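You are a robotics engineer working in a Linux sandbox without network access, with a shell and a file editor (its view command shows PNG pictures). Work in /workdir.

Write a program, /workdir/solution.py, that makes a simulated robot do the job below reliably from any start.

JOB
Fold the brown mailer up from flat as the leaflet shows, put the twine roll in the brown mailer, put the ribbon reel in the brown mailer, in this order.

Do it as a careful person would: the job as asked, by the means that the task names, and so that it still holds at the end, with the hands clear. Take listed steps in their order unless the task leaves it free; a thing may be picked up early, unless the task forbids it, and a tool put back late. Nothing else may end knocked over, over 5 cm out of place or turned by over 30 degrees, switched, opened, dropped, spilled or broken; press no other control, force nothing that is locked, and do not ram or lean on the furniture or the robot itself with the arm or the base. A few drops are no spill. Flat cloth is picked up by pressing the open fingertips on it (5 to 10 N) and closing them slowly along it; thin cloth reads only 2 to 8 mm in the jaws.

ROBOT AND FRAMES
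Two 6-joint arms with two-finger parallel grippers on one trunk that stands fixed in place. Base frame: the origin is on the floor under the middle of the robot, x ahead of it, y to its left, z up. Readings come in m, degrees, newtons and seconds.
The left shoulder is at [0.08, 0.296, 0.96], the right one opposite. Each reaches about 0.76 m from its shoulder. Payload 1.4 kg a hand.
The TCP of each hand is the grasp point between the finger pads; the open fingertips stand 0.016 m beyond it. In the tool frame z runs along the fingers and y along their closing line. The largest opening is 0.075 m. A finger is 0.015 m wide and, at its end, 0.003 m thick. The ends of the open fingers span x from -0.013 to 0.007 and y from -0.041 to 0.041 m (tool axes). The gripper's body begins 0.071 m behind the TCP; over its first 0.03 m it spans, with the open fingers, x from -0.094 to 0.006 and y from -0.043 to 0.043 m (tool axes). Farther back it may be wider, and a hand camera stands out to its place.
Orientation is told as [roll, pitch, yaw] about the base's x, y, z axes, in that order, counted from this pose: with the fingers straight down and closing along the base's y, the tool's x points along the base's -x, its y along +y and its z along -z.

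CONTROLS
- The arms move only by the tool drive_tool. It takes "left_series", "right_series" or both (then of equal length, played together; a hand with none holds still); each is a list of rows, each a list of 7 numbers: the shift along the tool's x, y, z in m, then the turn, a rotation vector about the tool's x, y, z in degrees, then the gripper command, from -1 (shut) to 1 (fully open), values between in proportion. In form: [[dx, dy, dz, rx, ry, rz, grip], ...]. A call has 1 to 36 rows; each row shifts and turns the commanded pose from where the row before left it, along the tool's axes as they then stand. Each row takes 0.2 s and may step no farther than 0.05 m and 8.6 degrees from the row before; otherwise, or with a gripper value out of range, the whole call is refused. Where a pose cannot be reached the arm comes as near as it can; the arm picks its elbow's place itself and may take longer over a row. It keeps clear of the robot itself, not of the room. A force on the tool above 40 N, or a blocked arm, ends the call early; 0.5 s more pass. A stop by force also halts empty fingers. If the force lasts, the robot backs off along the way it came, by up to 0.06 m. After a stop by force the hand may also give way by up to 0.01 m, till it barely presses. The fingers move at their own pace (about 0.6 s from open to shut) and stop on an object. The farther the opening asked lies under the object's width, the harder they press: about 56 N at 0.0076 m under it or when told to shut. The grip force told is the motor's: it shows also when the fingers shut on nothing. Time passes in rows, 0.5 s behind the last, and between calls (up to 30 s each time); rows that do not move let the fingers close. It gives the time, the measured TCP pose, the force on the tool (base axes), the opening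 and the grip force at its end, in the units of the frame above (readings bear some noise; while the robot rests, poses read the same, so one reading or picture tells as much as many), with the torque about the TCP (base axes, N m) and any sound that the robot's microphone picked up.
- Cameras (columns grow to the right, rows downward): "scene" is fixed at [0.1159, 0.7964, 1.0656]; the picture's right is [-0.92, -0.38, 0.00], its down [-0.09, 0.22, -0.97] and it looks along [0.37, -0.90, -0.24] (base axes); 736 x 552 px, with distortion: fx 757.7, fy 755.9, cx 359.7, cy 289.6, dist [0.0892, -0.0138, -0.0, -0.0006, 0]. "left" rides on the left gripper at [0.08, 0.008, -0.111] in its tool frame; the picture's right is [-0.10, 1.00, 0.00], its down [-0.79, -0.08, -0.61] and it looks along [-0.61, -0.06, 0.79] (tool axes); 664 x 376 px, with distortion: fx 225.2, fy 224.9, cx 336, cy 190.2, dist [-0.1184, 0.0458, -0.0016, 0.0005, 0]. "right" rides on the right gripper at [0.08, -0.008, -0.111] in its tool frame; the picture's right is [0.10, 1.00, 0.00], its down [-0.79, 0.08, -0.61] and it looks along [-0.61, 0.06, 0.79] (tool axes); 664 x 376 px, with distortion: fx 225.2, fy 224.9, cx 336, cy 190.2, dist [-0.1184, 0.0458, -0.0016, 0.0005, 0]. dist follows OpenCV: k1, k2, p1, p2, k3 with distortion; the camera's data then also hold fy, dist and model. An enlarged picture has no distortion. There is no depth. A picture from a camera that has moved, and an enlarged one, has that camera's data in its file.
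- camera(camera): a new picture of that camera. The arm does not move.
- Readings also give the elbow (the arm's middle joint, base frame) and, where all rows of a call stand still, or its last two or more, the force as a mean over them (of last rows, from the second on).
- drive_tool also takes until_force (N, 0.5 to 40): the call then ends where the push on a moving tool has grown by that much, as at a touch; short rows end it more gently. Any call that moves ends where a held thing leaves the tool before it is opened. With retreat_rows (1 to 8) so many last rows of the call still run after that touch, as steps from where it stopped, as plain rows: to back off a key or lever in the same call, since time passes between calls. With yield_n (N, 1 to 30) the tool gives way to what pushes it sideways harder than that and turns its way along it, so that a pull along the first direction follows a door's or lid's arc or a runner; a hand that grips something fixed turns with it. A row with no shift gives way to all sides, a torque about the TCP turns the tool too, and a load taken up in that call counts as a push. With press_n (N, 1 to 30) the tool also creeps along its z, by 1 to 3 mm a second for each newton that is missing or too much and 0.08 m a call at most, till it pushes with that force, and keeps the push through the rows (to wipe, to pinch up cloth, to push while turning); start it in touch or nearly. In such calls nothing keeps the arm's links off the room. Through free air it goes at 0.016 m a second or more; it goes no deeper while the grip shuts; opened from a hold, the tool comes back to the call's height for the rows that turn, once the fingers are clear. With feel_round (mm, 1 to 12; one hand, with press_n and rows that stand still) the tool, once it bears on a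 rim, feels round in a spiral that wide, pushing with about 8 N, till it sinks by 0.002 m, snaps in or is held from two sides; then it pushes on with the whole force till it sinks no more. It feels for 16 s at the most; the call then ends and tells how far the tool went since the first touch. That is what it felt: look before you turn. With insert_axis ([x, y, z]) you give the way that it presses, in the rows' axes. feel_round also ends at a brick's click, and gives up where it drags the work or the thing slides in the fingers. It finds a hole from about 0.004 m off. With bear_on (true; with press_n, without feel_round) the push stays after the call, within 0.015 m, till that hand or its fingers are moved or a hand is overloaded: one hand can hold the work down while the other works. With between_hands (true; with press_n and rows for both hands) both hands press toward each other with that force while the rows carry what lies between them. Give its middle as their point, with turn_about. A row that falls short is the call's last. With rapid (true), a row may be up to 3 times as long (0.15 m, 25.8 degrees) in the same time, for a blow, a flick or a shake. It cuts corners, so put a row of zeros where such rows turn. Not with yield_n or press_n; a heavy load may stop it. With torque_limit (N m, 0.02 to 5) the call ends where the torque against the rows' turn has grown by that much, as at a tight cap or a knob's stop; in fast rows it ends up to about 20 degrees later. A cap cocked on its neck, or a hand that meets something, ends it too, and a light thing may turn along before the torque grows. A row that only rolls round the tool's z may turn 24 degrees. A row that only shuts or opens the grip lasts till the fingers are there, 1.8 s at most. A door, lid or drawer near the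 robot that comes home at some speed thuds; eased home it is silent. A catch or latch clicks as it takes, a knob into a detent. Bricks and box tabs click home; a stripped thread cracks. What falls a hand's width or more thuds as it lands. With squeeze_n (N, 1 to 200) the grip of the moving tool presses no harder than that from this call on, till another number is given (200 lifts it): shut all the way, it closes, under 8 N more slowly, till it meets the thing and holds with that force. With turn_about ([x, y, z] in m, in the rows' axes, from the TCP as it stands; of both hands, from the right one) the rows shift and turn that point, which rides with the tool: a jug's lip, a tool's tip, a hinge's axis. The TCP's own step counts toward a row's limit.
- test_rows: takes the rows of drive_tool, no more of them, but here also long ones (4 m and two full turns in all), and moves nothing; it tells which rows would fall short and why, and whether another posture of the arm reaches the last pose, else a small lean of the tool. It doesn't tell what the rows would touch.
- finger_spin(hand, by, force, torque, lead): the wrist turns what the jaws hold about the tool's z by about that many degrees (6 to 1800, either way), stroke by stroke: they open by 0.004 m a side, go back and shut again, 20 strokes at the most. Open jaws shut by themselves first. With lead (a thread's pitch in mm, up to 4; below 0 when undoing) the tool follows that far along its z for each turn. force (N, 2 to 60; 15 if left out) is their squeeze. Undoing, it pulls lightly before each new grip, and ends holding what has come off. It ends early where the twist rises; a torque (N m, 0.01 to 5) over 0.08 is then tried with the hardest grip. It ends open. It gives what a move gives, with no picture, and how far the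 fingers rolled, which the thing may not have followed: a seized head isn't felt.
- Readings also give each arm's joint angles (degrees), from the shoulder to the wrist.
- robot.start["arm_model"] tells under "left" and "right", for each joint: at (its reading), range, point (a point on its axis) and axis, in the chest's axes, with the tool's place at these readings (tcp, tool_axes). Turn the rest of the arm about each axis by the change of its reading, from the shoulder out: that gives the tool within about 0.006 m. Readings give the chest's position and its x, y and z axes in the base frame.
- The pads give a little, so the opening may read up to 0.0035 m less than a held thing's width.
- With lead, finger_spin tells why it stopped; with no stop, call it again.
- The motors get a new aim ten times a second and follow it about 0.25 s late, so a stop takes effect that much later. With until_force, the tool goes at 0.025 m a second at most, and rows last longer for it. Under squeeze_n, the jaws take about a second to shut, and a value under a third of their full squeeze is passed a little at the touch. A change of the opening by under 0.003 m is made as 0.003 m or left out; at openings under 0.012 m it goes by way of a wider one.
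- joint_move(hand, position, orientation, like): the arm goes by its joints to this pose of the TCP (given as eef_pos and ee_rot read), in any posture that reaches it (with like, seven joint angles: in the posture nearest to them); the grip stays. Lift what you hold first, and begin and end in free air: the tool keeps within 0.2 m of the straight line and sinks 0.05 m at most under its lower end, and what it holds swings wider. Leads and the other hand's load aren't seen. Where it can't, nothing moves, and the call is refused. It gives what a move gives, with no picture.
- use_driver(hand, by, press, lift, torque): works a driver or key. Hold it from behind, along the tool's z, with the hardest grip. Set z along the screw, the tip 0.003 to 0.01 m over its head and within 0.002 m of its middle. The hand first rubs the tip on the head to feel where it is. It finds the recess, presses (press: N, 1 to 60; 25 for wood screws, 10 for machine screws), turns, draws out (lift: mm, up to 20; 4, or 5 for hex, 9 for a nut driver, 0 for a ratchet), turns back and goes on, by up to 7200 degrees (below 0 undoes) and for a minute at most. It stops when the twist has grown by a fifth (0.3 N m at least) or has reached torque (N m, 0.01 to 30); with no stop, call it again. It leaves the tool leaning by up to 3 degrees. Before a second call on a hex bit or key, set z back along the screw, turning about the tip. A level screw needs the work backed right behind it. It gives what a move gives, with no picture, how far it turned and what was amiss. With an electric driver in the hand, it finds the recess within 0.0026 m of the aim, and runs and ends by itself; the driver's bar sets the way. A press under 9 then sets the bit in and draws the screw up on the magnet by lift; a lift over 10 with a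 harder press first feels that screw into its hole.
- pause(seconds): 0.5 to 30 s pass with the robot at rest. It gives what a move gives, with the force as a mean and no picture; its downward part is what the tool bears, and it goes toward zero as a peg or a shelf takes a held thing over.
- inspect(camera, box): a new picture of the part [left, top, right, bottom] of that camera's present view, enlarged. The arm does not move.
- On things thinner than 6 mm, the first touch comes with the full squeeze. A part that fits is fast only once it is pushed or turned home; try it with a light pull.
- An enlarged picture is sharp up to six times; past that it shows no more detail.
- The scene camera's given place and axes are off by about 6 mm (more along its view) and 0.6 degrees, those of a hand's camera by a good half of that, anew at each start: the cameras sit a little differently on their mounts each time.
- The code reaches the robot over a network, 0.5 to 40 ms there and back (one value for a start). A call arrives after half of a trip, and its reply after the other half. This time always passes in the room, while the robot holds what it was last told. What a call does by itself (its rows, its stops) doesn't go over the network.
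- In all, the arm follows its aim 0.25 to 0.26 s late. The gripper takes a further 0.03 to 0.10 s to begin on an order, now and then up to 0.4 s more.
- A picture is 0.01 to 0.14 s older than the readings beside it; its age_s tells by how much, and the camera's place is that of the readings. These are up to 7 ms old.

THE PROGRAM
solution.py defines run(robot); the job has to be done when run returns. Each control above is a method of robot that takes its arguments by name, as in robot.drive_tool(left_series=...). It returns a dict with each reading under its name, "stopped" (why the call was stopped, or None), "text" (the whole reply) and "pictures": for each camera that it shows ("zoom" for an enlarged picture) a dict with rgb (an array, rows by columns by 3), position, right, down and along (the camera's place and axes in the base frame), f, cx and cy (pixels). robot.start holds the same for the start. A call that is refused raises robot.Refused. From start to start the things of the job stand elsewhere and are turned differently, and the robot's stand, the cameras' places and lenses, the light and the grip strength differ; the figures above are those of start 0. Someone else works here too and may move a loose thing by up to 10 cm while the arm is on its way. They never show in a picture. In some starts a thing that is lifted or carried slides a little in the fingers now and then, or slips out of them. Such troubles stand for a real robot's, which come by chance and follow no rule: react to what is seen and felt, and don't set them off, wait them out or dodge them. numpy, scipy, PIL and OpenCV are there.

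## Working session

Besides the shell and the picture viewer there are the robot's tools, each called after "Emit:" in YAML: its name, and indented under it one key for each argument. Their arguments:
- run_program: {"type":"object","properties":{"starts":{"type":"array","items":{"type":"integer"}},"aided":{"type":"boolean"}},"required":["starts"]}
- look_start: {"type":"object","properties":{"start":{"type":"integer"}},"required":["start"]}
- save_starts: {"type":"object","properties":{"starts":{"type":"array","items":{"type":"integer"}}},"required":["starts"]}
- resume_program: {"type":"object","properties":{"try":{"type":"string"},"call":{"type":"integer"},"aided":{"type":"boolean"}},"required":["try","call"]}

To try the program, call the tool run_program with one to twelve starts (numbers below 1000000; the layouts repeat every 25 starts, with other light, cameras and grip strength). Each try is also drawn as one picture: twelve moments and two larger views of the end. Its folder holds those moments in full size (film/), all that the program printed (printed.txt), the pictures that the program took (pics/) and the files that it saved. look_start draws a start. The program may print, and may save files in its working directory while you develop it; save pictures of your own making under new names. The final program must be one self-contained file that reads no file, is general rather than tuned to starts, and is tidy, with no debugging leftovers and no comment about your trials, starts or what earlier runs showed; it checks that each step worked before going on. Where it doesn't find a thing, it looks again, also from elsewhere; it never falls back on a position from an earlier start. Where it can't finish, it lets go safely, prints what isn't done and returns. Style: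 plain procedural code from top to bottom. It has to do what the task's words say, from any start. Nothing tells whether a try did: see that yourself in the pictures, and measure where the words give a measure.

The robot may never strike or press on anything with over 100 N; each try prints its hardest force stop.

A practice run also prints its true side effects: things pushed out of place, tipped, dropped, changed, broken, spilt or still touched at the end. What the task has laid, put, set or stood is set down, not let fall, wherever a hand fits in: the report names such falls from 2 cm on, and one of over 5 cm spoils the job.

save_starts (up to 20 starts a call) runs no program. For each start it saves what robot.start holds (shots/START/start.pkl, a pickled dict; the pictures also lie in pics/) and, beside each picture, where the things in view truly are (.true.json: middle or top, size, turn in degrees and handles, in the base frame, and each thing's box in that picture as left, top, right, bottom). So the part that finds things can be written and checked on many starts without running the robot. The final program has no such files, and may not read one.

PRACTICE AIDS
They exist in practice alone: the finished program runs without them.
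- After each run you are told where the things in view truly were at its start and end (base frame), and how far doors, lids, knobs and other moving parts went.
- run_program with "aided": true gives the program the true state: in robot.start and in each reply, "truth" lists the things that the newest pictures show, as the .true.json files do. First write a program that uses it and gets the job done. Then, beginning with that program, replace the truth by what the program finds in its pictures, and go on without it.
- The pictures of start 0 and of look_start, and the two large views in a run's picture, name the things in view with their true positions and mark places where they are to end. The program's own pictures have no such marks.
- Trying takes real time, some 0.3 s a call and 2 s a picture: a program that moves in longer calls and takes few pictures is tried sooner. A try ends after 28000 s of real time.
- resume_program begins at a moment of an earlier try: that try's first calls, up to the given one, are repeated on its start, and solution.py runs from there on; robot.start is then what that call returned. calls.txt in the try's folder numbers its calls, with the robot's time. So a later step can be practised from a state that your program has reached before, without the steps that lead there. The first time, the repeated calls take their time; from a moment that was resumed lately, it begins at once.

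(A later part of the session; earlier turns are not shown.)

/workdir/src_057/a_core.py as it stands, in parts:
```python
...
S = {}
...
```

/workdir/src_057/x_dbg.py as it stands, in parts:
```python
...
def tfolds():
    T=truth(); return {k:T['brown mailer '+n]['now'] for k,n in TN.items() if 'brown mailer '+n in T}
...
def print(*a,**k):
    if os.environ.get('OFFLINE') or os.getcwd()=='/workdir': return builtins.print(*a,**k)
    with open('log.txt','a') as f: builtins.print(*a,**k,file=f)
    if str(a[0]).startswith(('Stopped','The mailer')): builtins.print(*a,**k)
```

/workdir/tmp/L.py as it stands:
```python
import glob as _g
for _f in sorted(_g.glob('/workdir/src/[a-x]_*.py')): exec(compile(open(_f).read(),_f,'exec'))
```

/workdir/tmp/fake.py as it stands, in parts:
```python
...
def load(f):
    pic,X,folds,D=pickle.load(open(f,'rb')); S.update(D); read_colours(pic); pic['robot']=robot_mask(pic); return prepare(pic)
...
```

```bash
cd /workdir && cat > tmp/t74.py <<'E'
exec(open('tmp/L.py').read())
import glob
K=['front','back','right front ear','right back ear','right outer','right top','right inner']
for run,s in [('057',s) for s in (0,19,21,2,4,18,7,8,9,11,12)]+[('056',10),('056',14)]:
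    rows=[]
    for f in sorted(glob.glob(f'runs/{run}_start{s}/v*.pkl')):
        pic,X,fo,st=pickle.load(open(f,'rb'))
        if fo.get('right top',0)>40 and pic['camera']=='right' and fo.get('left top',0)<20: rows.append(' '.join(f"{fo.get(k,-1):.1f}" for k in K))
    out=[rows[0],rows[-1]]
    for m in ('right','left'):
        try: D,_=pickle.load(open(f'runs/{run}_start{s}/{m}.pkl','rb'))
        except: continue
        S.update(D); fo=tfolds(); out.append(f"c{S['clicks']} "+(' '.join(f"{fo.get(k,-1):.1f}" for k in K) if m=='right' else ''))
    print(s,*out,sep=' | ')
E
python3 tmp/t74.py
```

```text
0 | 81.5 86.5 -1.0 -1.0 12.5 49.6 15.0 | 81.6 88.2 -1.0 -1.0 89.6 75.1 -1.0 | c0 82.3 87.7 89.4 89.5 89.7 78.3 102.1 | c2 
19 | 80.9 85.8 -1.0 -1.0 -1.0 46.5 15.8 | 88.2 88.0 -1.0 -1.0 89.5 80.0 -1.0 | c1 88.5 88.5 89.5 89.5 90.0 92.4 88.2 | c2 
21 | 80.9 87.4 95.2 -1.0 -1.0 49.1 13.5 | 81.3 87.6 -1.0 -1.0 52.1 49.8 66.1
2 | 81.7 85.8 93.3 -1.0 -1.0 54.5 11.2 | 82.1 85.8 89.7 -1.0 89.5 79.7 -1.0 | c1 87.5 87.2 89.5 89.5 90.0 83.5 97.1 | c2 
4 | 81.6 87.4 97.2 -1.0 -1.0 55.6 12.7 | 81.9 87.6 89.7 -1.0 89.5 78.6 -1.0 | c1 87.4 87.9 89.5 89.5 90.0 84.7 95.9 | c2 
18 | 81.5 86.0 -1.0 -1.0 13.1 46.3 16.5 | 82.2 87.3 -1.0 -1.0 89.6 76.7 -1.0 | c1 88.4 87.9 89.5 89.5 90.0 94.4 86.2 | c2 
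7 | 81.4 86.8 -1.0 -1.0 11.8 47.1 15.3 | 81.9 87.8 -1.0 -1.0 89.6 77.1 -1.0 | c1 88.4 88.8 89.8 89.8 90.4 81.2 99.3 | c2 
8 | 81.2 86.3 -1.0 -1.0 12.3 47.4 17.3 | 81.6 87.2 -1.0 -1.0 89.7 72.7 -1.0 | c1 87.7 88.1 89.5 89.5 90.0 82.5 98.0 | c2 
9 | 81.3 88.4 95.7 -1.0 -1.0 51.9 11.7 | 81.5 88.5 89.8 -1.0 89.6 75.3 -1.0 | c0 82.2 88.3 89.4 89.5 89.7 77.4 102.9 | c2 
11 | 81.2 87.9 -1.0 -1.0 12.6 54.0 11.1 | 81.6 88.1 89.8 -1.0 89.6 77.7 -1.0 | c1 87.7 88.2 89.5 89.5 90.0 81.1 99.4 | c2 
12 | 81.6 84.8 -1.0 -1.0 12.8 47.0 15.0 | 82.1 85.3 89.7 -1.0 89.5 79.3 -1.0 | c1 87.8 87.5 89.5 89.5 90.0 82.3 98.2 | c2 
10 | 91.7 90.3 -1.0 -1.0 -1.0 77.1 19.1 | 88.3 91.5 89.4 -1.0 -1.0 80.5 -1.0 | c1 88.5 91.1 89.5 89.5 89.9 94.6 86.0 | c2 
14 | 82.2 87.9 94.3 -1.0 -1.0 52.4 13.8 | 86.2 87.8 89.4 -1.0 89.7 74.6 -1.0 | c1 88.5 87.9 89.5 89.5 89.8 94.4 86.2
```

```bash
cd /workdir; ls; wc -l src/*; cat src/a_core.py
```

```text
dev
mk.sh
pics
runs
shots
solution.py
src
src_052
src_054
src_055
src_056
src_057
start0
tmp
  253 src/a_core.py
  313 src/b_vis.py
  103 src/c_cal.py
  174 src/c_find.py
  401 src/d_fold.py
  257 src/d_side.py
  258 src/e_job.py
   99 src/x_dbg.py
 1858 total
import cv2
import numpy as np
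from scipy.optimize import least_squares
from scipy.spatial.transform import Rotation

TABLE = 0.74
HANDS = ('left', 'right')
SIDE = {'left': -1, 'right': 1}
OTHER = {'left': 'right', 'right': 'left'}
DOWN = np.diag([-1., 1., -1.])
JOINTS = [0, 1, 3, 4, 5, 6]
STIFFNESS = np.array([80., 80., 80., 10., 10., 10.])
S = {}


class Stuck(Exception):
    """A step did not work, however often it was tried."""


# ---------------------------------------------------------------- geometry

def A(*v):
    return np.array(v, float)


def rot(x=0., y=0., z=0.):
    return cv2.Rodrigues(np.radians(A(x, y, z)))[0]


def rotvec(R):
    return np.degrees(Rotation.from_matrix(R).as_rotvec())


def wrap(a):
    return (a + 180) % 360 - 180


def sin(a):
    return np.sin(np.radians(a))


def cos(a):
    return np.cos(np.radians(a))


def unit(v):
    return v / (np.linalg.norm(v, axis=-1, keepdims=True) + 1e-12)


def flat_pose(x, y, yaw):
    return rot(z=yaw), A(x, y, TABLE)


def yaw_of(X):
    return np.degrees(np.arctan2(X[0][1, 0], X[0][0, 0]))


def stance(az=0., tilt=0., lean=0., flip=False):
    """Tool axes: closing along the y of a frame turned by az, fingers tilted toward that y,
    wrist leaning to the camera's side, which is that frame's -x (+x if flipped)."""
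    return rot(z=az) @ rot(x=tilt) @ rot(z=180 * flip) @ rot(y=-lean) @ DOWN


# ---------------------------------------------------------------- arms

def setup(robot):
    start = robot.start
    S.clear()
    S.update(robot=robot, last=start, arm={}, cmd={}, grip={}, offset={}, mount={}, cast={}, unsure=set(HANDS),
             folds={}, at={}, pins={}, clicks=0)
    C, c = np.array(start['chest axes']).T, np.array(start['chest position'])
    for h in HANDS:
        m = start['arm_model'][h]
        S['arm'][h] = dict(at=np.array(m['at'])[JOINTS], range=np.array(m['range'])[JOINTS],
                           point=np.array(m['point'])[JOINTS] @ C.T + c,
                           axis=unit(np.array(m['axis'])[JOINTS] @ C.T), p=C @ m['tcp'] + c,
                           R=Rotation.from_matrix(C @ np.array(m['tool_axes']).T).as_matrix())
        S['cmd'][h] = reading(h)
        S['grip'][h] = min(width(h), 75.)
        S['offset'][h], S['mount'][h] = np.zeros(6), np.zeros(6)
    S['mount']['scene'] = np.zeros(6)


def reading(h):
    turn = Rotation.from_euler('xyz', S['last'][h + '_ee_rot'], degrees=True).as_matrix()
    return np.array(S['last'][h + '_eef_pos']), turn @ DOWN


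def joints(h):
    return np.array(S['last'][h + '_joint angles'])[JOINTS]


def width(h):
    return S['last'][h + '_width'] * 1000


def forward(h, q):
    """TCP place and axes, and each joint's point and axis."""
    m = S['arm'][h]
    R, t, points, axes = np.eye(3), np.zeros(3), [], []
    for a, p, d in zip(m['axis'], m['point'], np.radians(q - m['at'])):
        points.append(R @ p + t)
        axes.append(R @ a)
        Q = cv2.Rodrigues(a * d)[0]
        t, R = t + R @ (p - Q @ p), R @ Q
    return R @ m['p'] + t, R @ m['R'], np.array(points), np.array(axes)


def inverse(h, p, R):
    """Joint angles for a pose, and the degrees left to the nearest limit."""
    m, s = S['arm'][h], SIDE[h]
    d = p - m['point'][0]
    q = A(s * np.degrees(np.arctan2(d[1], d[0])), 40, 90, 50, 90, 0)
    D = forward(h, q)[1].T @ R
    q[5] = s * np.degrees(np.arctan2(D[1, 0] - D[0, 1], D[0, 0] + D[1, 1]))
    for _ in range(40):
        P, Q, points, axes = forward(h, q)
        e = np.r_[p - P, 0.2 * cv2.Rodrigues(R @ Q.T)[0].ravel()]
        if np.linalg.norm(e) < 1e-4:
            break
        J = np.vstack([np.cross(axes, P - points).T, 0.2 * axes.T])
        step = np.degrees(J.T @ np.linalg.solve(J @ J.T + 1e-4 * np.eye(6), e))
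        q += step * min(1, 25 / np.abs(step).max())
    q = wrap(q)
    off_trunk = min((p + R @ A(0.1, 0, -0.12))[0] - 0.14, points[4, 0] - 0.16)
    spare = min(np.minimum(q - m['range'][:, 0], m['range'][:, 1] - q).min(), q[2] - 30, 500 * off_trunk)
    return q, spare if np.linalg.norm(e) < 1e-3 else -99


def shifted(h, q, pose, dq):
    """The pose, reached at joint angles q, after they have changed by dq."""
    (p0, R0), (p1, R1) = forward(h, q)[:2], forward(h, q + dq)[:2]
    return pose[0] + p1 - p0, R1 @ R0.T @ pose[1]


def true_pose(h):
    return shifted(h, joints(h), reading(h), S['offset'][h])


def command(h, p, R, push=None, at=None):
    """What to order so that the TCP truly stands at (p, R) while pushing with a force at a point."""
    q = inverse(h, p, R)[0]
    dq = -S['offset'][h]
    if push is not None:
        points, axes = forward(h, q)[2:]
        dq = dq + np.degrees(np.cross(axes, at - points) @ push / STIFFNESS)
    return shifted(h, q, (p, R), dq)


def rows_for(h, way, step, turn):
    (p, R), rows = S['cmd'][h], []
    for q, Q, opening in way:
        spin = rotvec(R.T @ Q)
        n = int(max(1, np.ceil(np.linalg.norm(q - p) / step - 1e-6), np.ceil(np.linalg.norm(spin) / turn)))
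        for grip in np.linspace(S['grip'][h], S['grip'][h] if opening is None else opening, n + 1)[1:]:
            rows.append([float(x) for x in (*(R.T @ (q - p) / n), *(spin / n), grip / 37.5 - 1)])
            R = R @ rot(*(spin / n))
        p, R, S['grip'][h] = q, Q, grip
    S['cmd'][h] = p, R
    return rows


def drive(ways, step=0.03, turn=8, still=0, **options):
    """Run the hands through their waypoints (place, axes, opening in mm). False if cut short."""
    series = {h: rows_for(h, way, step, turn) for h, way in ways.items()}
    n = max(len(rows) for rows in series.values()) + still
    for h, rows in series.items():
        rows += [[0, 0, 0, 0, 0, 0, float(S['grip'][h] / 37.5 - 1)]] * (n - len(rows))
    for i in range(0, n, 36):
        reply = S['robot'].drive_tool(**{h + '_series': rows[i:i + 36] for h, rows in series.items()}, **options)
        S['last'] = reply
        S['clicks'] += any('heard' in line and 'click' in line for line in reply['text'].split('\n'))
        if reply['stopped'] or 'short by' in reply['text']:
            print('CUT', str(reply['stopped'])[:70], [l[55:170] for l in reply['text'].split('\n') if 'short' in l])  # DEV
            if S.get('loud'): print(reply['text'])  # DEV
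            for h in HANDS if reply['stopped'] else series:
                S['cmd'][h] = reading(h)
                S['unsure'].add(h)
            if reply['stopped'] and set(S['pins']) - set(series):
                bear_down({h: way[0] for h, way in S['pins'].items()})
            return False
    return True


def bear_down(goals, **options):
    """Go to waypoints far beyond what the hands touch. In one call the robot would take itself for blocked."""
    halfway = {}
    for h, (p, R, opening) in goals.items():
        p0, R0 = S['cmd'][h]
        halfway[h] = [((p0 + p) / 2, R0 @ rot(*rotvec(R0.T @ R) / 2), opening)]
    return (drive(halfway, step=0.012, **options)
            and drive({h: [goal] for h, goal in goals.items()}, step=0.012, still=1))


def go(h, *way, **options):
    return drive({h: way}, **options)


def set_grip(h, opening, **options):
    return go(h, (*S['cmd'][h], opening), **options)


def jump(h, p, R):
    """A move by the joints, which also makes the commanded pose known again."""
    angles = Rotation.from_matrix(R @ DOWN).as_euler('xyz', degrees=True)
    try:
        S['last'] = S['robot'].joint_move(hand=h, position=[float(x) for x in p],
                                          orientation=[float(x) for x in angles])
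    except S['robot'].Refused as e:
        print('REFUSED', e)  # DEV
        return False
    if S['last']['stopped']: print('JUMP CUT', S['last']['stopped'])  # DEV
    S['cmd'][h] = np.array(p), R
    S['unsure'].discard(h)
    return True


def swing(h, p, R, opening=None):
    """Waypoints through free air on which the joints turn evenly."""
    p0, R0 = S['cmd'][h]
    q0, q1 = inverse(h, p0, R0)[0], inverse(h, p, R)[0]
    n = int(max(np.abs(q1 - q0).max() / 6, np.linalg.norm(p - p0) / 0.035)) + 1
    way = [(p0 + (p - p0) * k / n, forward(h, q0 + (q1 - q0) * k / n)[1], opening) for k in range(1, n)]
    return way + [(p, R, opening)]


def home(h):
    return A(0.33, -0.33 * SIDE[h], 0.97), DOWN


def approach(h, waypoint, height=0.88):
    """Through free air to a waypoint, keeping the TCP above a height until right over it."""
    p, R, opening = waypoint
    p0, R0 = S['cmd'][h]
    over = A(*p[:2], max(height, p[2]))
    if np.linalg.norm((p - p0)[:2]) > 0.03 or np.linalg.norm(rotvec(R0.T @ R)) > 20 or h in S['unsure']:
        if p0[2] < height - 0.002:
            go(h, (A(*p0[:2], height), R0, None), step=0.045)
        go(h, *swing(h, over, R, opening), step=0.04)
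        if h in S['unsure']:
            jump(h, over, R)
    return go(h, waypoint, step=0.04)


def retire(h):
    p, R = S['cmd'][h]
    if np.linalg.norm(p - home(h)[0]) < 0.001 and h not in S['unsure']:
        return
    if p[2] < 0.85:
        go(h, (A(p[0], p[1], 0.86), R, None), step=0.045)
    go(h, *swing(h, *home(h), 0), step=0.045)
    if h in S['unsure']:
        jump(h, *home(h))
```

```bash
cd /workdir; cat src/d_side.py
```

```text
# ---------------------------------------------------------------- the ears

def look_at_side(h, *guesses):
    hover(h, h + ' outer', (-15 * SIDE[h], -75, 95), stance(0, 0, 25, h == 'left'), *guesses)


def fold_ear(h, ear):
    """Push the front or back ear well round with a fingertip from the side, so that it rests square to its wall."""
    F, s = frame('floor'), SIDE[h]
    end, goal, R = (1, 157, stance(0, 50 * s, 40)) if ear == 'back' else (-1, 149, stance(0, 48 * s, 12))

    def point(a, force=0.):
        push = force * (0.3 + a / 110) * A(-end * cos(a), s * sin(a), 0)
        return aim(h, F, (end * (54 - 36 * sin(a)), -s * (85 + 36 * cos(a)), 24), R, push=push)

    approach(h, aim(h, F, (end * 88 + 5, -s * 171, 64), R, opening=0), 0.81)
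    go(h, aim(h, F, (end * 88 + 5, -s * 121, 24), R), step=0.015)
    go(h, *[point(a, 1) for a in (0, 30, 60, 90, 110, 128)], step=0.008)
    rep('  ear 128', h, F)  # DEV
    order = goal - 8
    for _ in range(3):
        go(h, point(order, 1), step=0.006, still=1)
        x, y, _ = tip_place(h, F)
        short = goal - np.degrees(np.arctan2(54 - end * x, -s * y - 85))
        rep(f'  ear {order:.0f} short {short:.0f}', h, F)  # DEV
        if short < 2:
            break
        order += min(short, 10)
    wait(10)
    go(h, *[point(a) for a in (130, 105, 80, 55)], step=0.008)
    go(h, aim(h, F, (end * 30, -s * 165, 55), R))
    S['folds'][f'{h} {ear} ear'] = 92
    rep(f'{h} {ear} ear', h, F)  # DEV


def fold_ears(h):
    hold(OTHER[h], frame('floor'), (-4, 34 * SIDE[h]), stance(0, -17 * SIDE[h], 33))
    look_at_side(h)
    fold_ear(h, 'back')
    fold_ear(h, 'front')


def straighten_front(h):
    """Push the front wall, which the ears have drawn outward, past upright again and ease off."""
    F, s = frame('floor'), SIDE[h]
    R = stance(0, 55 * s, 8)
    go(h, aim(h, F, (-90, -s * 150, 55), R), aim(h, F, (-90, -s * 72, 34), R), step=0.02)
    go(h, aim(h, F, (-55, -s * 72, 34), R, push=(2.5, 0, 0)), step=0.008, still=1)
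    rep('  upright', h, F)  # DEV
    go(h, aim(h, F, (-82, -s * 72, 34), R), step=0.004)
    go(h, aim(h, F, (-90, -s * 150, 70), R))
    S['folds']['front'] = 82
    rep('straight', h, F)  # DEV


def clamp_ear(h):
    """Pinch a back ear, swing the back wall upright by it, and pin the mailer through the ear's lower edge."""
    def point(wall, off, opening, force=0.):
        R = stance(0, 0, wall - 47)
        place = A(51.5 + 20.5 * cos(wall) - 33.5 * sin(wall), -85 * SIDE[h], 1.5 + 20.5 * sin(wall) + 33.5 * cos(wall))
        return aim(h, frame('floor'), place - off * R[:, 2], R, (1, 0, 16), opening, (0, 0, -force))

    for _ in range(3):
        look_at_side(h)
        start = np.clip(S['seen']['back'], 66, 80)
        approach(h, point(start, 70, 44))
        go(h, point(start, 0, 44), step=0.012, still=1)
        rep('  around', h, frame('floor'), (1, 0, 16))  # DEV
        go(h, point(start, 0, 10), step=0.003)
        go(h, point(start, 0, 0), squeeze_n=200, still=3)
        rep(f'  on ear w{width(h):.1f}', h, frame('floor'), (1, 0, 16))  # DEV
        if 1 < width(h) < 5:
            go(h, *[point(wall, 0, 0, 2) for wall in np.linspace(start, 89, 5)[1:]], step=0.005, turn=3, still=1)
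            rep('  swung', h, frame('floor'), (1, 0, 16))  # DEV
            pin(h, point(89, 0, 0, 18), point(89, 0, 0), point(89, 0, 34), point(89, 70, 34))
            rep(f'clamp w{width(h):.1f}', h, frame('floor'), (1, 0, 16))  # DEV
            S['folds']['back'] = 86
            return
        go(h, point(start, 0, 44), point(start, 70, 44))
    raise Stuck(f'the {h} back ear is not caught')


# ---------------------------------------------------------------- the side walls

LEAN = 33


def side_point(h, y, z, tilt, opening, *push):
    """The waypoint that brings the tip of the outer finger to a place beside a side wall."""
    flip = h == 'left'
    return aim(h, frame(h + ' outer'), (-7 * SIDE[h], y, z), stance(0, tilt, LEAN, flip),
               (1, (2 * flip - 1) * opening / 2, 16), opening, (0, *push) if push else None)


def outer_tip(h):
    """Where the tip of the outer finger is, across the side wall's crease and above the table."""
    return tip_place(h, frame(h + ' outer'), (1, -SIDE[h] * width(h) / 2, 16))[1:]


def side_way(h, *points):
    for args in points:
        go(h, side_point(h, *args), step=0.006, turn=4)
        rep(f'  {args[:2]} w{width(h):.0f} {outer_tip(h).round()}')  # DEV


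def roll_top(h):
    """Slide the jaws over the inner wall and the wall's narrow top, and bend the crease behind that."""
    F, flip, along = frame(h + ' outer'), h == 'left', -10 * SIDE[h]
    approach(h, side_point(h, -130, 50, 52, 36), 0.82)
    go(h, side_point(h, -127, 14, 52, 36), still=1)
    go(h, side_point(h, -122, 6, 52, 36), step=0.004, still=1)
    z = 6 + np.clip(6 - outer_tip(h)[1], -3, 3) * 0.7
    side_way(h, (-101, z, 52, 36), (-96, 24, 52, 36, 0, 0.7), (-76, 32, 50, 30, 0.6, 0.6))

    def point(outer, tilt, opening, depth, force):
        crease = A(along, -53.1 * cos(outer), 1.5 + 53.1 * sin(outer))
        place = crease - depth * A(0, -sin(tilt), cos(tilt)) - 1.5 * A(0, cos(tilt), sin(tilt))
        tip = 1, -SIDE[h] * max(opening, 3) / 2, 16
        return aim(h, F, place, stance(0, tilt, LEAN, flip), tip, opening, force * A(0, sin(outer), cos(outer)))

    def depth_now():
        p = tip_place(h, F, (1, -SIDE[h] * (width(h) / 2 - 1.5), 16))
        return 53.1 - np.hypot(p[1], p[2] - 1.5)

    depth = 4
    for opening in (24, 14, 14):
        go(h, point(32, 50, opening, depth, 1), step=0.006, still=1)
        rep(f'  deep w{width(h):.1f} d{depth_now():.1f} x{depth:.1f}')  # DEV
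        depth += np.clip(0.8 * (2 - depth_now()), -4, 4) * (opening < 20)
    go(h, point(32, 50, 0, depth, 0), squeeze_n=18, still=2)
    rep(f'  clamped w{width(h):.1f} d{depth_now():.1f}', h, F, (1, 0, 16))  # DEV
    for outer, tilt, force in ((22, 48, 2), (10, 45, 5), (6, 32, 6), (5, 18, 7), (4, 4, 7), (3, -8, 7), (3, -16, 7)):
        go(h, point(outer, tilt, 0, 2, -force), step=0.008, turn=4)
        rep(f'  roll {outer} {tilt} w{width(h):.1f}', h, F, (1, 0, 16))  # DEV
    wait(4)
    go(h, point(5, -8, 0, 0, -1), point(25, -8, 0, 0, 1), point(42, -8, 0, 0, 1.5), step=0.008, still=3)
    rep(f'  lifted w{width(h):.1f}', h, F, (1, 0, 16))  # DEV
    go(h, point(28, 0, 0, 0, 0), step=0.008)
    go(h, aim(h, F, (along, -47, 38), stance(0, 0, LEAN, flip), (1, 0, 16), 34), step=0.008, still=1)
    go(h, aim(h, F, (2 * along, -47, 100), stance(0, 0, LEAN, flip), (1, 0, 16), 34), step=0.02)
    S['folds'].update(side_state(h, 14, 52, 15))
    rep('top', h, F)  # DEV


def wall_grip(h, z, opening, force=0.):
    """The waypoint of jaws that stand astride a side wall. Higher up they stand farther from the lid."""
    along = -SIDE[h] * (7 + 0.4 * max(z - 25, 0))
    return aim(h, frame(h + ' outer'), (along, 3.5, z), stance(0, 0, LEAN, h == 'left'), (1, 0, 16), opening,
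               (0, 0, -force))


def stroke_down(h):
    """Shut the jaws on a doubled wall and let them slide down it, which draws its tab into the slot."""
    clicks = S['clicks']
    go(h, wall_grip(h, 24, 0, 3), step=0.005, still=4, squeeze_n=12)
    for squeeze in (12, 25, 45):
        if squeeze > 12 and width(h) > 11.5:
            set_grip(h, 0, still=3, squeeze_n=squeeze)
        rep(f'  shut {squeeze} w{width(h):.1f}', h, frame(h + ' outer'), (1, 0, 16))  # DEV
    for force in (9, 15, 20):
        if S['clicks'] == clicks:
            go(h, wall_grip(h, 12, 0, force), step=0.01, still=2, squeeze_n=7)
            rep(f'  down {force} w{width(h):.1f}', h, frame(h + ' outer'), (1, 0, 16))  # DEV
    go(h, wall_grip(h, 12, 0), step=0.012, still=1)
    return S['clicks'] > clicks


def close_side(h):
    """Lift the outer wall with one finger, turn the inner wall in with the other, and draw its tab home."""
    clicks, z = S['clicks'], np.clip(S['seen'][h + ' outer'] / 3, 5, 12)
    go(h, side_point(h, -85, 62, 50, 75), side_point(h, -70, 22, 50, 75), still=1)
    side_way(h, (-62, z, 50, 75), (-50, z, 50, 75), (-44, 17, 50, 75, 0.5, 0.5), (-36, 28, 53, 75, 1.2, 1),
             (-22, 37, 58, 75, 2.3, 1))
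    extra = np.zeros(2)
    for z, tilt, opening, inward, down in ((39, 58, 75, 2.2, 0), (38, 56, 52, 2, 0), (37, 38, 44, 1.4, 0.5),
                                           (36, 19, 35, 0.9, 1.3), (34, 0, 27, 0.6, 2), (25, 0, 26, 0.6, 3.5)):
        side_way(h, (-2, z, tilt, opening, inward + extra[0], extra[1] - down))
        extra += np.clip(0.12 * (A(-2, z) - outer_tip(h)), -0.6, 0.6)
    for attempt in range(3):
        if attempt:
            go(h, wall_grip(h, 12, 20), still=2)
            go(h, wall_grip(h, 27, 20), step=0.005, still=1)
            rep('  again', h, frame(h + ' outer'), (1, 0, 16))  # DEV
        if stroke_down(h) or S['clicks'] > clicks:
            break
    go(h, wall_grip(h, 16, 32), still=2)
    go(h, wall_grip(h, 25, 32), wall_grip(h, 90, 32), step=0.015)
    rep(f'closed {S["clicks"] - clicks}')  # DEV


def seat(h):
    """Lay the closed fingers across the top of a side wall and press its tab down into the slot."""
    F, R = frame(h + ' outer'), stance(0, 55, 28, h == 'left')

    def point(z, force=0.):
        return aim(h, F, (-8 * SIDE[h], 19, z), R, (1, 0, 16), 0, (0, 0, -force))

    go(h, point(90), point(66), still=1)
    go(h, point(54, 2), step=0.005)
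    rep('  on top', h, F, (1, 0, 16))  # DEV
    for force in (8, 16):
        go(h, point(53, force), step=0.01, still=2)
        rep(f'  seat {force}', h, F, (1, 0, 16))  # DEV
    go(h, point(54), step=0.012)
    go(h, point(90))


def side_state(h, outer, top, inner):
    return {h + ' outer': outer, h + ' top': top, h + ' inner': inner}


def fold_side(h):
    look_at_side(h)
    roll_top(h)
    for _ in range(2):
        look_at_side(h)
        close_side(h)
        S['folds'].update(side_state(h, 90, 85, 95))
        look_at_side(h, side_state(h, 53, 45, 65), side_state(h, 14, 52, 20))
        if S['seen'][h + ' outer'] > 75:
            seat(h)
            rep('seated')  # DEV
            return
        adopt(h + ' outer', h + ' top', h + ' inner')
    raise Stuck(f'the tab of the {h} wall is not in its slot')


def clamp_wall(h):
    """Pinch a finished side wall, which keeps its ears in place, and pin the mailer through it."""
    go(h, wall_grip(h, 90, 34))
    go(h, wall_grip(h, 25, 34), wall_grip(h, 14, 34), step=0.015, still=1)
    go(h, wall_grip(h, 14, 0), squeeze_n=40, still=3)
    pin(h, wall_grip(h, 12, 0, 18), wall_grip(h, 14, 0), wall_grip(h, 14, 32), wall_grip(h, 90, 32))
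    rep(f'clamp wall w{width(h):.1f}', h, frame(h + ' outer'))  # DEV


def fold_ends():
    """Both ends: the ears in, the outer walls up, the inner walls rolled over them."""
    fold_ears('right')
    retire('right')
    unpin('left')
    fold_ears('left')
    straighten_front('left')
    mark('ears')  # DEV
    clamp_ear('left')
    unpin('right')
    mark('clamped')  # DEV
    fold_side('right')
    clamp_wall('right')
    unpin('left')
    mark('right')  # DEV
    fold_side('left')
    retire('left')
    unpin('right')
    mark('left')  # DEV
```

```bash
cd /workdir; cat src/e_job.py; cat src/x_dbg.py
```

```text
# ---------------------------------------------------------------- carrying the two things

CARRY = {'twine roll': dict(hand='left', height=24, lean=40, place=(8, 36), entry=14),
         'ribbon reel': dict(hand='right', height=11, lean=31, place=(-6, -27), entry=8)}
PAD = (-4, 0, 10)


def carry_point(name, F, place, lean, opening=None):
    """The waypoint at which the middle of the thing's foot is at this place."""
    return aim(CARRY[name]['hand'], F, A(*place) + A(0, 0, CARRY[name]['height']), stance(0, 0, lean), PAD, opening)


def above(lean):
    return A(-60 * sin(lean), 0, 60 + 60 * cos(lean))


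def carry_margin(name, place, lean):
    R = stance(0, 0, lean)
    return margin(CARRY[name]['hand'], on_table(place), [((0, 0, 10), R), (above(lean) + A(0, 0, 20), R)])


def best_lean(name, *places):
    return max((0, 15, 30, 42), key=lambda a: min(12, *[carry_margin(name, p, a) for p in places]) - abs(a - 15) / 10)


def holding(name):
    return 35 < width(CARRY[name]['hand']) < 62


def sight(name, lean):
    """Look at a thing from above, or search for it. Tells how far it stands from where it was thought to be."""
    h, before = CARRY[name]['hand'], S['at'][name]
    approach(h, carry_point(name, on_table(before), above(lean), lean, 75), 0.83)
    score, S['at'][name] = spot(prepare(look(h)), name, before)
    print('sight', name, round(score, 2), S['at'][name] * 1000, titem(name))  # DEV
    if score > 0.7:
        return np.linalg.norm(S['at'][name] - before)
    retire(h)
    if not find_thing(name):
        raise Stuck(f'the {name} is not found')
    return np.inf


def pick(name, lean):
    """One try at taking a thing into the fingers, with a last look just before they go round it."""
    h = CARRY[name]['hand']
    if sight(name, lean) > 0.02:
        return False
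    F = on_table(S['at'][name])
    go(h, carry_point(name, F, (-8, 0, 45), lean))
    score, place = spot(prepare(look(h)), name, S['at'][name])
    print('  low', round(score, 2), place * 1000, titem(name))  # DEV
    if score > 0.7 and np.linalg.norm(place - S['at'][name]) > 0.008:
        S['at'][name] = place
        return False
    if go(h, carry_point(name, F, (0, 0, 0), lean), step=0.012, still=1):
        set_grip(h, 0, squeeze_n=15, still=4)
        rep(f'gripped {name} w{width(h):.1f} {titem(name)}', h, F, PAD)  # DEV
        if holding(name):
            return True
    release(name, lean)
    return False


def release(name, lean):
    """Open the fingers and lift them off, noting the place between them as the thing's."""
    h = CARRY[name]['hand']
    x, y, z = tip_place(h, on_table((0, 0)), PAD)
    S['at'][name] = A(x, y) / 1000
    set_grip(h, 75, still=3)
    go(h, carry_point(name, on_table(S['at'][name]), (-8, 0, max(z, 55)), lean), step=0.015)


def set_aside(name, place):
    h = CARRY[name]['hand']
    for _ in range(8):
        lean = best_lean(name, S['at'][name], place)
        if not pick(name, lean):
            continue
        F = on_table(place)
        if go(h, carry_point(name, on_table(S['at'][name]), (0, 0, 17), lean), carry_point(name, F, (0, 0, 17), lean),
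              step=0.02):
            go(h, carry_point(name, F, (0, 0, -2), lean), step=0.006, still=1)
        release(name, lean)
        sight(name, lean)
        if np.linalg.norm(S['at'][name] - place) < 0.015:
            return retire(h)
    raise Stuck(f'the {name} could not be set aside')


def make_room(now, *later):
    """Set aside whichever thing stands within the first outlines, if possible where the later ones miss it too."""
    near, back, right, left = S['edges']
    gaps = [distance_to(area(shapes)) for shapes in (now, *later)]
    x, y = GRID[..., 0], GRID[..., 1]
    for name, other in zip(THINGS, list(THINGS)[::-1]):
        if gaps[0][cell(S['at'][name])] > 0.04:
            continue
        free = (x > near + 0.05) & (x < back - 0.03) & (y > right + 0.05) & (y < left - 0.05)
        free &= (distance_to(S['leaflet']) > 0.06) & (np.linalg.norm(GRID - S['at'][other], axis=2) > 0.13)
        cost = np.linalg.norm(GRID - S['at'][name], axis=2) + 100 * np.maximum(0.05 - gaps[0], 0)
        cost += sum(0.3 * (gap < 0.048) + 5 * np.maximum(0.056 - gap, 0) for gap in gaps)
        for place in GRID[free][np.argsort(cost[free])][:3000:5]:
            if max(carry_margin(name, place, lean) for lean in (15, 30)) > 8:
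                break
        print('aside', name, S['at'][name], place, [round(float(g[cell(place)]), 3) for g in gaps])  # DEV
        if np.linalg.norm(place - S['at'][name]) > 0.02:
            set_aside(name, place)


def seen_inside(pic, name):
    """Whether the twine's green band, or the reel's white flange, shows through the top of the mailer."""
    R, t = S['X']
    rim = A(*[(u, v, 54) for u in np.linspace(-76, 76, 7) for v in (-43, 0, 43)]) / 1000 @ R.T + t
    opening = cv2.fillConvexPoly(np.zeros(pic['rgb'].shape[:2], np.uint8), cv2.convexHull(pixels(pic, rim)), 1, shift=3)
    opening = (opening > 0) & (pic['robot'] < 0.5)
    if name == 'twine roll':
        colour = pic['red'] < -0.1
    else:
        colour = (np.abs(pic['red']) < 0.09) & (pic['yellow'] < 0.2) & (pic['light'] > 1.3 * np.median(pic['light'][opening]))
    colour = cv2.morphologyEx((colour & opening).astype(np.uint8), cv2.MORPH_OPEN, np.ones((3, 3)))
    print('inside', name, colour.sum(), opening.sum()); keep(pic)  # DEV
    return colour.sum() > 0.005 * opening.sum() > 0


def is_inside(name):
    """Look into the mailer from the front, and from its sides if need be."""
    h = CARRY[name]['hand']
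    for y in (0, 50, -50):
        approach(h, aim(h, frame('floor'), (-40, y, 140), stance(0, 0, 30), opening=75))
        if seen_inside(look(h), name):
            return True
    return False


def put_in(name):
    """Carry a thing low to the mailer's side, lift it over the wall and set it down on the floor."""
    h, lean, (x, y), entry = (CARRY[name][key] for key in ('hand', 'lean', 'place', 'entry'))
    beside = -190 * SIDE[h]
    for _ in range(8):
        look_at_side(h)
        F = frame('floor')
        if carry_margin(name, S['at'][name], lean) < 3:
            set_aside(name, (F[1] + F[0] @ A(10, 1.2 * beside, 0) / 1000)[:2])
        if not (pick(name, lean) or carry_margin(name, S['at'][name], lean) > 3 and pick(name, lean)):
            continue
        carried = go(h, carry_point(name, on_table(S['at'][name]), (0, 0, 17), lean),
                     carry_point(name, F, (x - entry, beside, 17), lean), step=0.025)
        carried = carried and go(h, carry_point(name, F, (x - entry, beside, 72), lean),
                                 carry_point(name, F, (x - entry, y, 72), lean), step=0.02, still=1)
        rep(f'over box w{width(h):.1f} {titem(name)}', h, F, PAD)  # DEV
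        if carried and holding(name):
            if go(h, carry_point(name, F, (x - entry / 2, y, 30), lean), carry_point(name, F, (x, y, 10), lean), step=0.01):
                go(h, carry_point(name, F, (x, y, 1), lean), step=0.004, still=1)
            rep(f'set down w{width(h):.1f} {titem(name)}', h, F, PAD)  # DEV
            set_grip(h, 2000 * THINGS[name][0] + 8, still=3)
            go(h, carry_point(name, F, (x - entry, y, 45), lean), carry_point(name, F, (x - entry - 10, y, 85), lean),
               step=0.012)
            rep(f'put {titem(name)}')  # DEV
        else:
            release(name, lean)
        if abs(tip_place(h, F)[1]) < 130 and is_inside(name):
            return retire(h)
    raise Stuck(f'the {name} does not stay in the fingers')


# ---------------------------------------------------------------- the job

def patch(X, u, v0, v1):
    """A rectangle on the table in the axes of the mailer at X, in mm."""
    return A((-u, v0, 0), (u, v0, 0), (u, v1, 0), (-u, v1, 0)) / 1000 @ X[0].T + X[1]


def sweep(X, goal, folds):
    """What the mailer and the hand that draws it pass over."""
    return [shape for pose in [X] + route(X, goal) for shape in footprint(pose, folds) + [patch(pose, 100, -135, -50)]]


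def get_ready():
    """Calibrate, find the things, and choose where the mailer is to lie: first crosswise, then facing the robot."""
    for h in HANDS:
        jump(h, *home(h))
    if not any(calibrate() for _ in range(3)):
        raise Stuck('the flat mailer is not seen well enough')
    tX()  # DEV
    pics = []
    for h in HANDS:
        pics += [overview(h, *view) for view in OVERVIEWS[:2]]
        retire(h)
    for name in THINGS:
        if not find_thing(name, pics):
            raise Stuck(f'the {name} is not found')
    survey(pics)
    near, back, right, left = S['edges']
    x = min(np.clip(near + 0.15, 0.39, 0.46), max(back - 0.225, 0.38))
    if abs(yaw_of(S['X'])) < 90:
        S['crosswise'], S['front hand'] = flat_pose(x, min(0.02, left - 0.38), 0), 'right'
    else:
        S['crosswise'], S['front hand'] = flat_pose(x, max(-0.02, right + 0.28), 180), 'left'
    S['facing'] = flat_pose(max(x, 0.42), np.clip((right + left) / 2, -0.02, 0.02), -90)
    print('edges', np.round(S['edges'], 3), S['X'][1], round(yaw_of(S['X'])), S['crosswise'][1], S['facing'][1])  # DEV


def fold_mailer():
    crosswise, facing, h = S['crosswise'], S['facing'], S['front hand']
    for_walls = [patch(crosswise, 120, -240, 430)] + footprint(crosswise, {})
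    for_walls += sweep(crosswise, facing, {'front': 80, 'back': 70})
    for_sides = [patch(facing, 330, -140, 110), patch(facing, 150, 0, 400), patch(facing, 700, -400, -55)]

    make_room([shape for X in [S['X']] + route(S['X'], crosswise) for shape in footprint(X, {})], for_walls, for_sides)
    mark('room')  # DEV
    slide_to(crosswise)
    for hand in HANDS:
        retire(hand)
    make_room(for_walls, for_sides)
    mark('station')  # DEV
    raise_front(h)
    mark('front')  # DEV
    raise_back(OTHER[h])
    mark('back')  # DEV
    move_mailer([h], facing)
    make_room(for_sides)
    mark('turned')  # DEV

    for h in ('right', 'left'):
        retire(OTHER[h])
        set_ajar(h, h + ' inner', (-12 * SIDE[h], 25, h == 'left'), 13)
    mark('ajar')  # DEV
    fold_ends()


def let_go():
    for h in HANDS:
        if h not in S['pins']:
            retire(h)
    for h in list(S['pins']):
        unpin(h)


def run(robot):
    setup(robot)
    S['robot'] = Count(robot)  # DEV
    to_do = ['fold the mailer'] + [f'put the {name} in the mailer' for name in THINGS]
    try:
        get_ready()
        mark('ready')  # DEV
        fold_mailer()
        to_do.pop(0)
        for name in THINGS:
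            put_in(name)
            to_do.pop(0)
            mark(name[:5])  # DEV
        print('The mailer is folded, with the twine roll and the ribbon reel in it.')
    except (Stuck, robot.Refused) as why:
        let_go()
        print(f'Stopped, because {why}. Not done: {", ".join(to_do)}.')

import pickle, os, time
np.set_printoptions(precision=2,suppress=True,linewidth=170)
def bright(pic,k=1):
    im=pic['rgb'].astype(float); g=np.log(0.45)/np.log(max(im.mean(),10)/255); im=(255*(im/255)**min(g,1)).astype(np.uint8)
    return cv2.resize(im[:,:,::-1],None,fx=k,fy=k)
def draw(pic,X=None,ang={},k=1,edges=True):
    im=bright(pic,k)
    if 'robot' in pic:
        cs,_=cv2.findContours(cv2.resize(pic['robot'],None,fx=k,fy=k).astype(np.uint8),cv2.RETR_LIST,cv2.CHAIN_APPROX_NONE); cv2.drawContours(im,cs,-1,(0,200,0),1)
    if X is None: return im
    T=panels(X,ang)
    for n,p in BLANK.items():
        R,t=T[n]
        for l in p['loops']:
            l=(l[:,None]+(np.roll(l,-1,0)-l)[:,None]*np.arange(6)[None,:,None]/6).reshape(-1,3)
            P=l@R.T+t; ok=in_view(pic,P,-30); q=np.round(((project(pic,P)+.5)*k-.5)*8).astype(np.int32)
            for i in range(len(q)):
                if ok[i] and ok[i-1]: cv2.line(im,tuple(map(int,q[i])),tuple(map(int,q[i-1])),(255,255,0),1,cv2.LINE_AA,3)
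    if edges:
        for e in find_edges(pic,T,3)[1]: cv2.circle(im,(int((e[0]+.5)*k),int((e[1]+.5)*k)),1,(0,0,255),-1)
    return im
def mont(ims,cols=3,w=640,labels=None,path='/workdir/tmp/m1.png'):
    ims=[cv2.resize(i,(w,int(i.shape[0]*w/i.shape[1])),interpolation=cv2.INTER_AREA) for i in ims]; h=max(i.shape[0] for i in ims)
    out=np.zeros((h*((len(ims)+cols-1)//cols),w*cols,3),np.uint8)
    for k,i in enumerate(ims):
        if labels: cv2.putText(i,str(labels[k]),(4,16),0,.55,(0,255,255),2)
        out[k//cols*h:k//cols*h+i.shape[0],k%cols*w:k%cols*w+w]=i
    cv2.imwrite(path,out)
class Fake:
    def __init__(s,start): s.start=start
def shot(s):
    import json,glob
    st=pickle.load(open(f'/workdir/shots/{s}/start.pkl','rb')); setup(Fake(st)); T={}
    for f in glob.glob(f'/workdir/shots/{s}/pics/*.true.json'):
        for t in json.load(open(f))['things']: T[t['name']]=t
    return st,T
SH={'front':'F','back':'B','lid':'lid','tuck':'tuck'}
TN={'front':'front wall','back':'back wall','lid':'lid','tuck':'tuck flap'}
for _h in HANDS:
    for _a,_b,_c in (('front ear','front ear','fe'),('back ear','back ear','be'),('wing','lid wing','w'),('outer','outer wall','o'),('top','wall top','t'),('inner','inner wall','i')):
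        TN[_h+' '+_a]=_h+' '+_b; SH[_h+' '+_a]=_h[0]+_c
def truth():
    T={t['name']:t for t in (S['last'].get('truth') or [])}
    if S.get('truth'): T={t['name']:t for t in S['truth']}; S['last']['truth']=S['truth']; S['truth']=None
    return T
def tfolds():
    T=truth(); return {k:T['brown mailer '+n]['now'] for k,n in TN.items() if 'brown mailer '+n in T}
def tX():
    m=truth().get('brown mailer')
    if not m: return None
    R,t=flat_pose(*m['centre'][:2],m['yaw'])
    if 'gauge' not in S: Q=S['X'][0]@R.T; S['gauge']=(Q,S['X'][1]-Q@t)
    Q,d=S['gauge']; return Q@R,Q@t+d
def rep(tag,h=None,F=None,tip=(-4,0,16)):
    f=tfolds(); P=S.setdefault('shown',{}); s=' '.join(f'{SH[k]}{v:.0f}' for k,v in f.items() if abs(v-P.get(k,0))>1.4); P.update({k:v for k,v in f.items() if abs(v-P.get(k,0))>1.4}); e=ms=''
    if h: F=F or S['X']; e=f" {h[0]}:{np.round(tip_place(h,F,tip)).astype(int).tolist()} f{np.round(F[0].T@S['last'][h+'_ft_force']).astype(int).tolist()}".replace(', ',',')
    X=tX()
    if X:
        m=truth()['brown mailer']; d=np.round(S['X'][0].T@(X[1]-S['X'][1])*1000+[0,0,(m['centre'][2]-.7415)*1000]).astype(int); dy=wrap(yaw_of(X)-yaw_of(S['X']))
        if np.abs(d).max()>1 or abs(dy)>1.2 or m['tilt']: ms=f"M{d.tolist()} y{dy:.0f} t{m['tilt']}".replace(', ',',')
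    if ms==S.get('ms'): ms=''
    else: S['ms']=ms
    snd=[l[:80] for l in S['last']['text'].split('\n') if 'sound' in l or 'heard' in l]
    print(tag,'|',s,'|',ms,e,*snd)
def keep(pic):
    S['n']=S.get('n',0)+1
    pickle.dump((dict({k:v for k,v in pic.items() if k not in ('red','yellow','light','warm','card','robot')}),tX(),tfolds(),{k:S[k] for k in ('arm','offset','mount','cast','X','folds')}),open(f"v{S['n']:03d}.pkl",'wb'))
def cheat(cam):
    pic=look(cam); S['folds'].update(tfolds()); X=tX()
    F=fit([pic],X,S['folds'],{k:2 for k,v in S['folds'].items() if v>3},(4,4,1,.3,.3,2),(6,4,3,3))
    S['X']=flat_pose(*F['X'][1][:2],yaw_of(F['X'])); keep(pic)
    print('  seen',cam,S['X'][1][:2]*1000,round(yaw_of(S['X']),1),'vs truth',(F['X'][1]-X[1])*1000,round(wrap(yaw_of(F['X'])-yaw_of(X)),1),F['hits'],round(F['share'],2))
class Count:
    def __init__(s,r,n=0): s.r=r; s.n=n; s.start=r.start; s.Refused=r.Refused
    def __getattr__(s,k):
        def f(**kw):
            out=getattr(s.r,k)(**kw); s.n+=1; return out
        return f
def mark(name):
    print('== MARK',name,'call',S['robot'].n,'t',S['last']['time_s'])
    pickle.dump(({k:v for k,v in S.items() if k not in ('robot','truth')},S['robot'].n),open(f'{name}.pkl','wb'))
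def restore(robot,run,name):
    import glob
    D,n=pickle.load(open(glob.glob(f'/workdir/runs/{run}*/{name}.pkl')[0],'rb')); S.update(D); S['robot']=Count(robot,n)

def titem(name):
    t=truth().get(name)
    if not t or 'gauge' not in S: return ''
    Q,d=S['gauge']; return f"true{np.round((Q@A(*t['centre'])+d-[0,0,TABLE])*1000).astype(int).tolist()} tilt{t.get('tilt')}"
def told(pic,F):
    keep(pic); X=tX(); f=tfolds()
    e=f"d{np.round(F['X'][0].T@(F['X'][1]-X[1])*1000).astype(int).tolist()} y{wrap(yaw_of(F['X'])-yaw_of(X)):.1f}".replace(', ',',') if X else ''
    print(f"  SEE{S['n']}",pic['camera'],np.round(F['X'][1][:2]*1000).astype(int).tolist(),round(yaw_of(F['X'])),e,F['hits'],round(F['share'],2),' '.join(f"{SH[k]}{F['folds'][k]:.0f}"+(f"/{f[k]:.0f}" if k in f and abs(f[k]-F['folds'][k])>2.5 else '') for k in F['doubt']))
import builtins,sys
def print(*a,**k):
    if os.environ.get('OFFLINE') or os.getcwd()=='/workdir': return builtins.print(*a,**k)
    with open('log.txt','a') as f: builtins.print(*a,**k,file=f)
    if str(a[0]).startswith(('Stopped','The mailer')): builtins.print(*a,**k)
```

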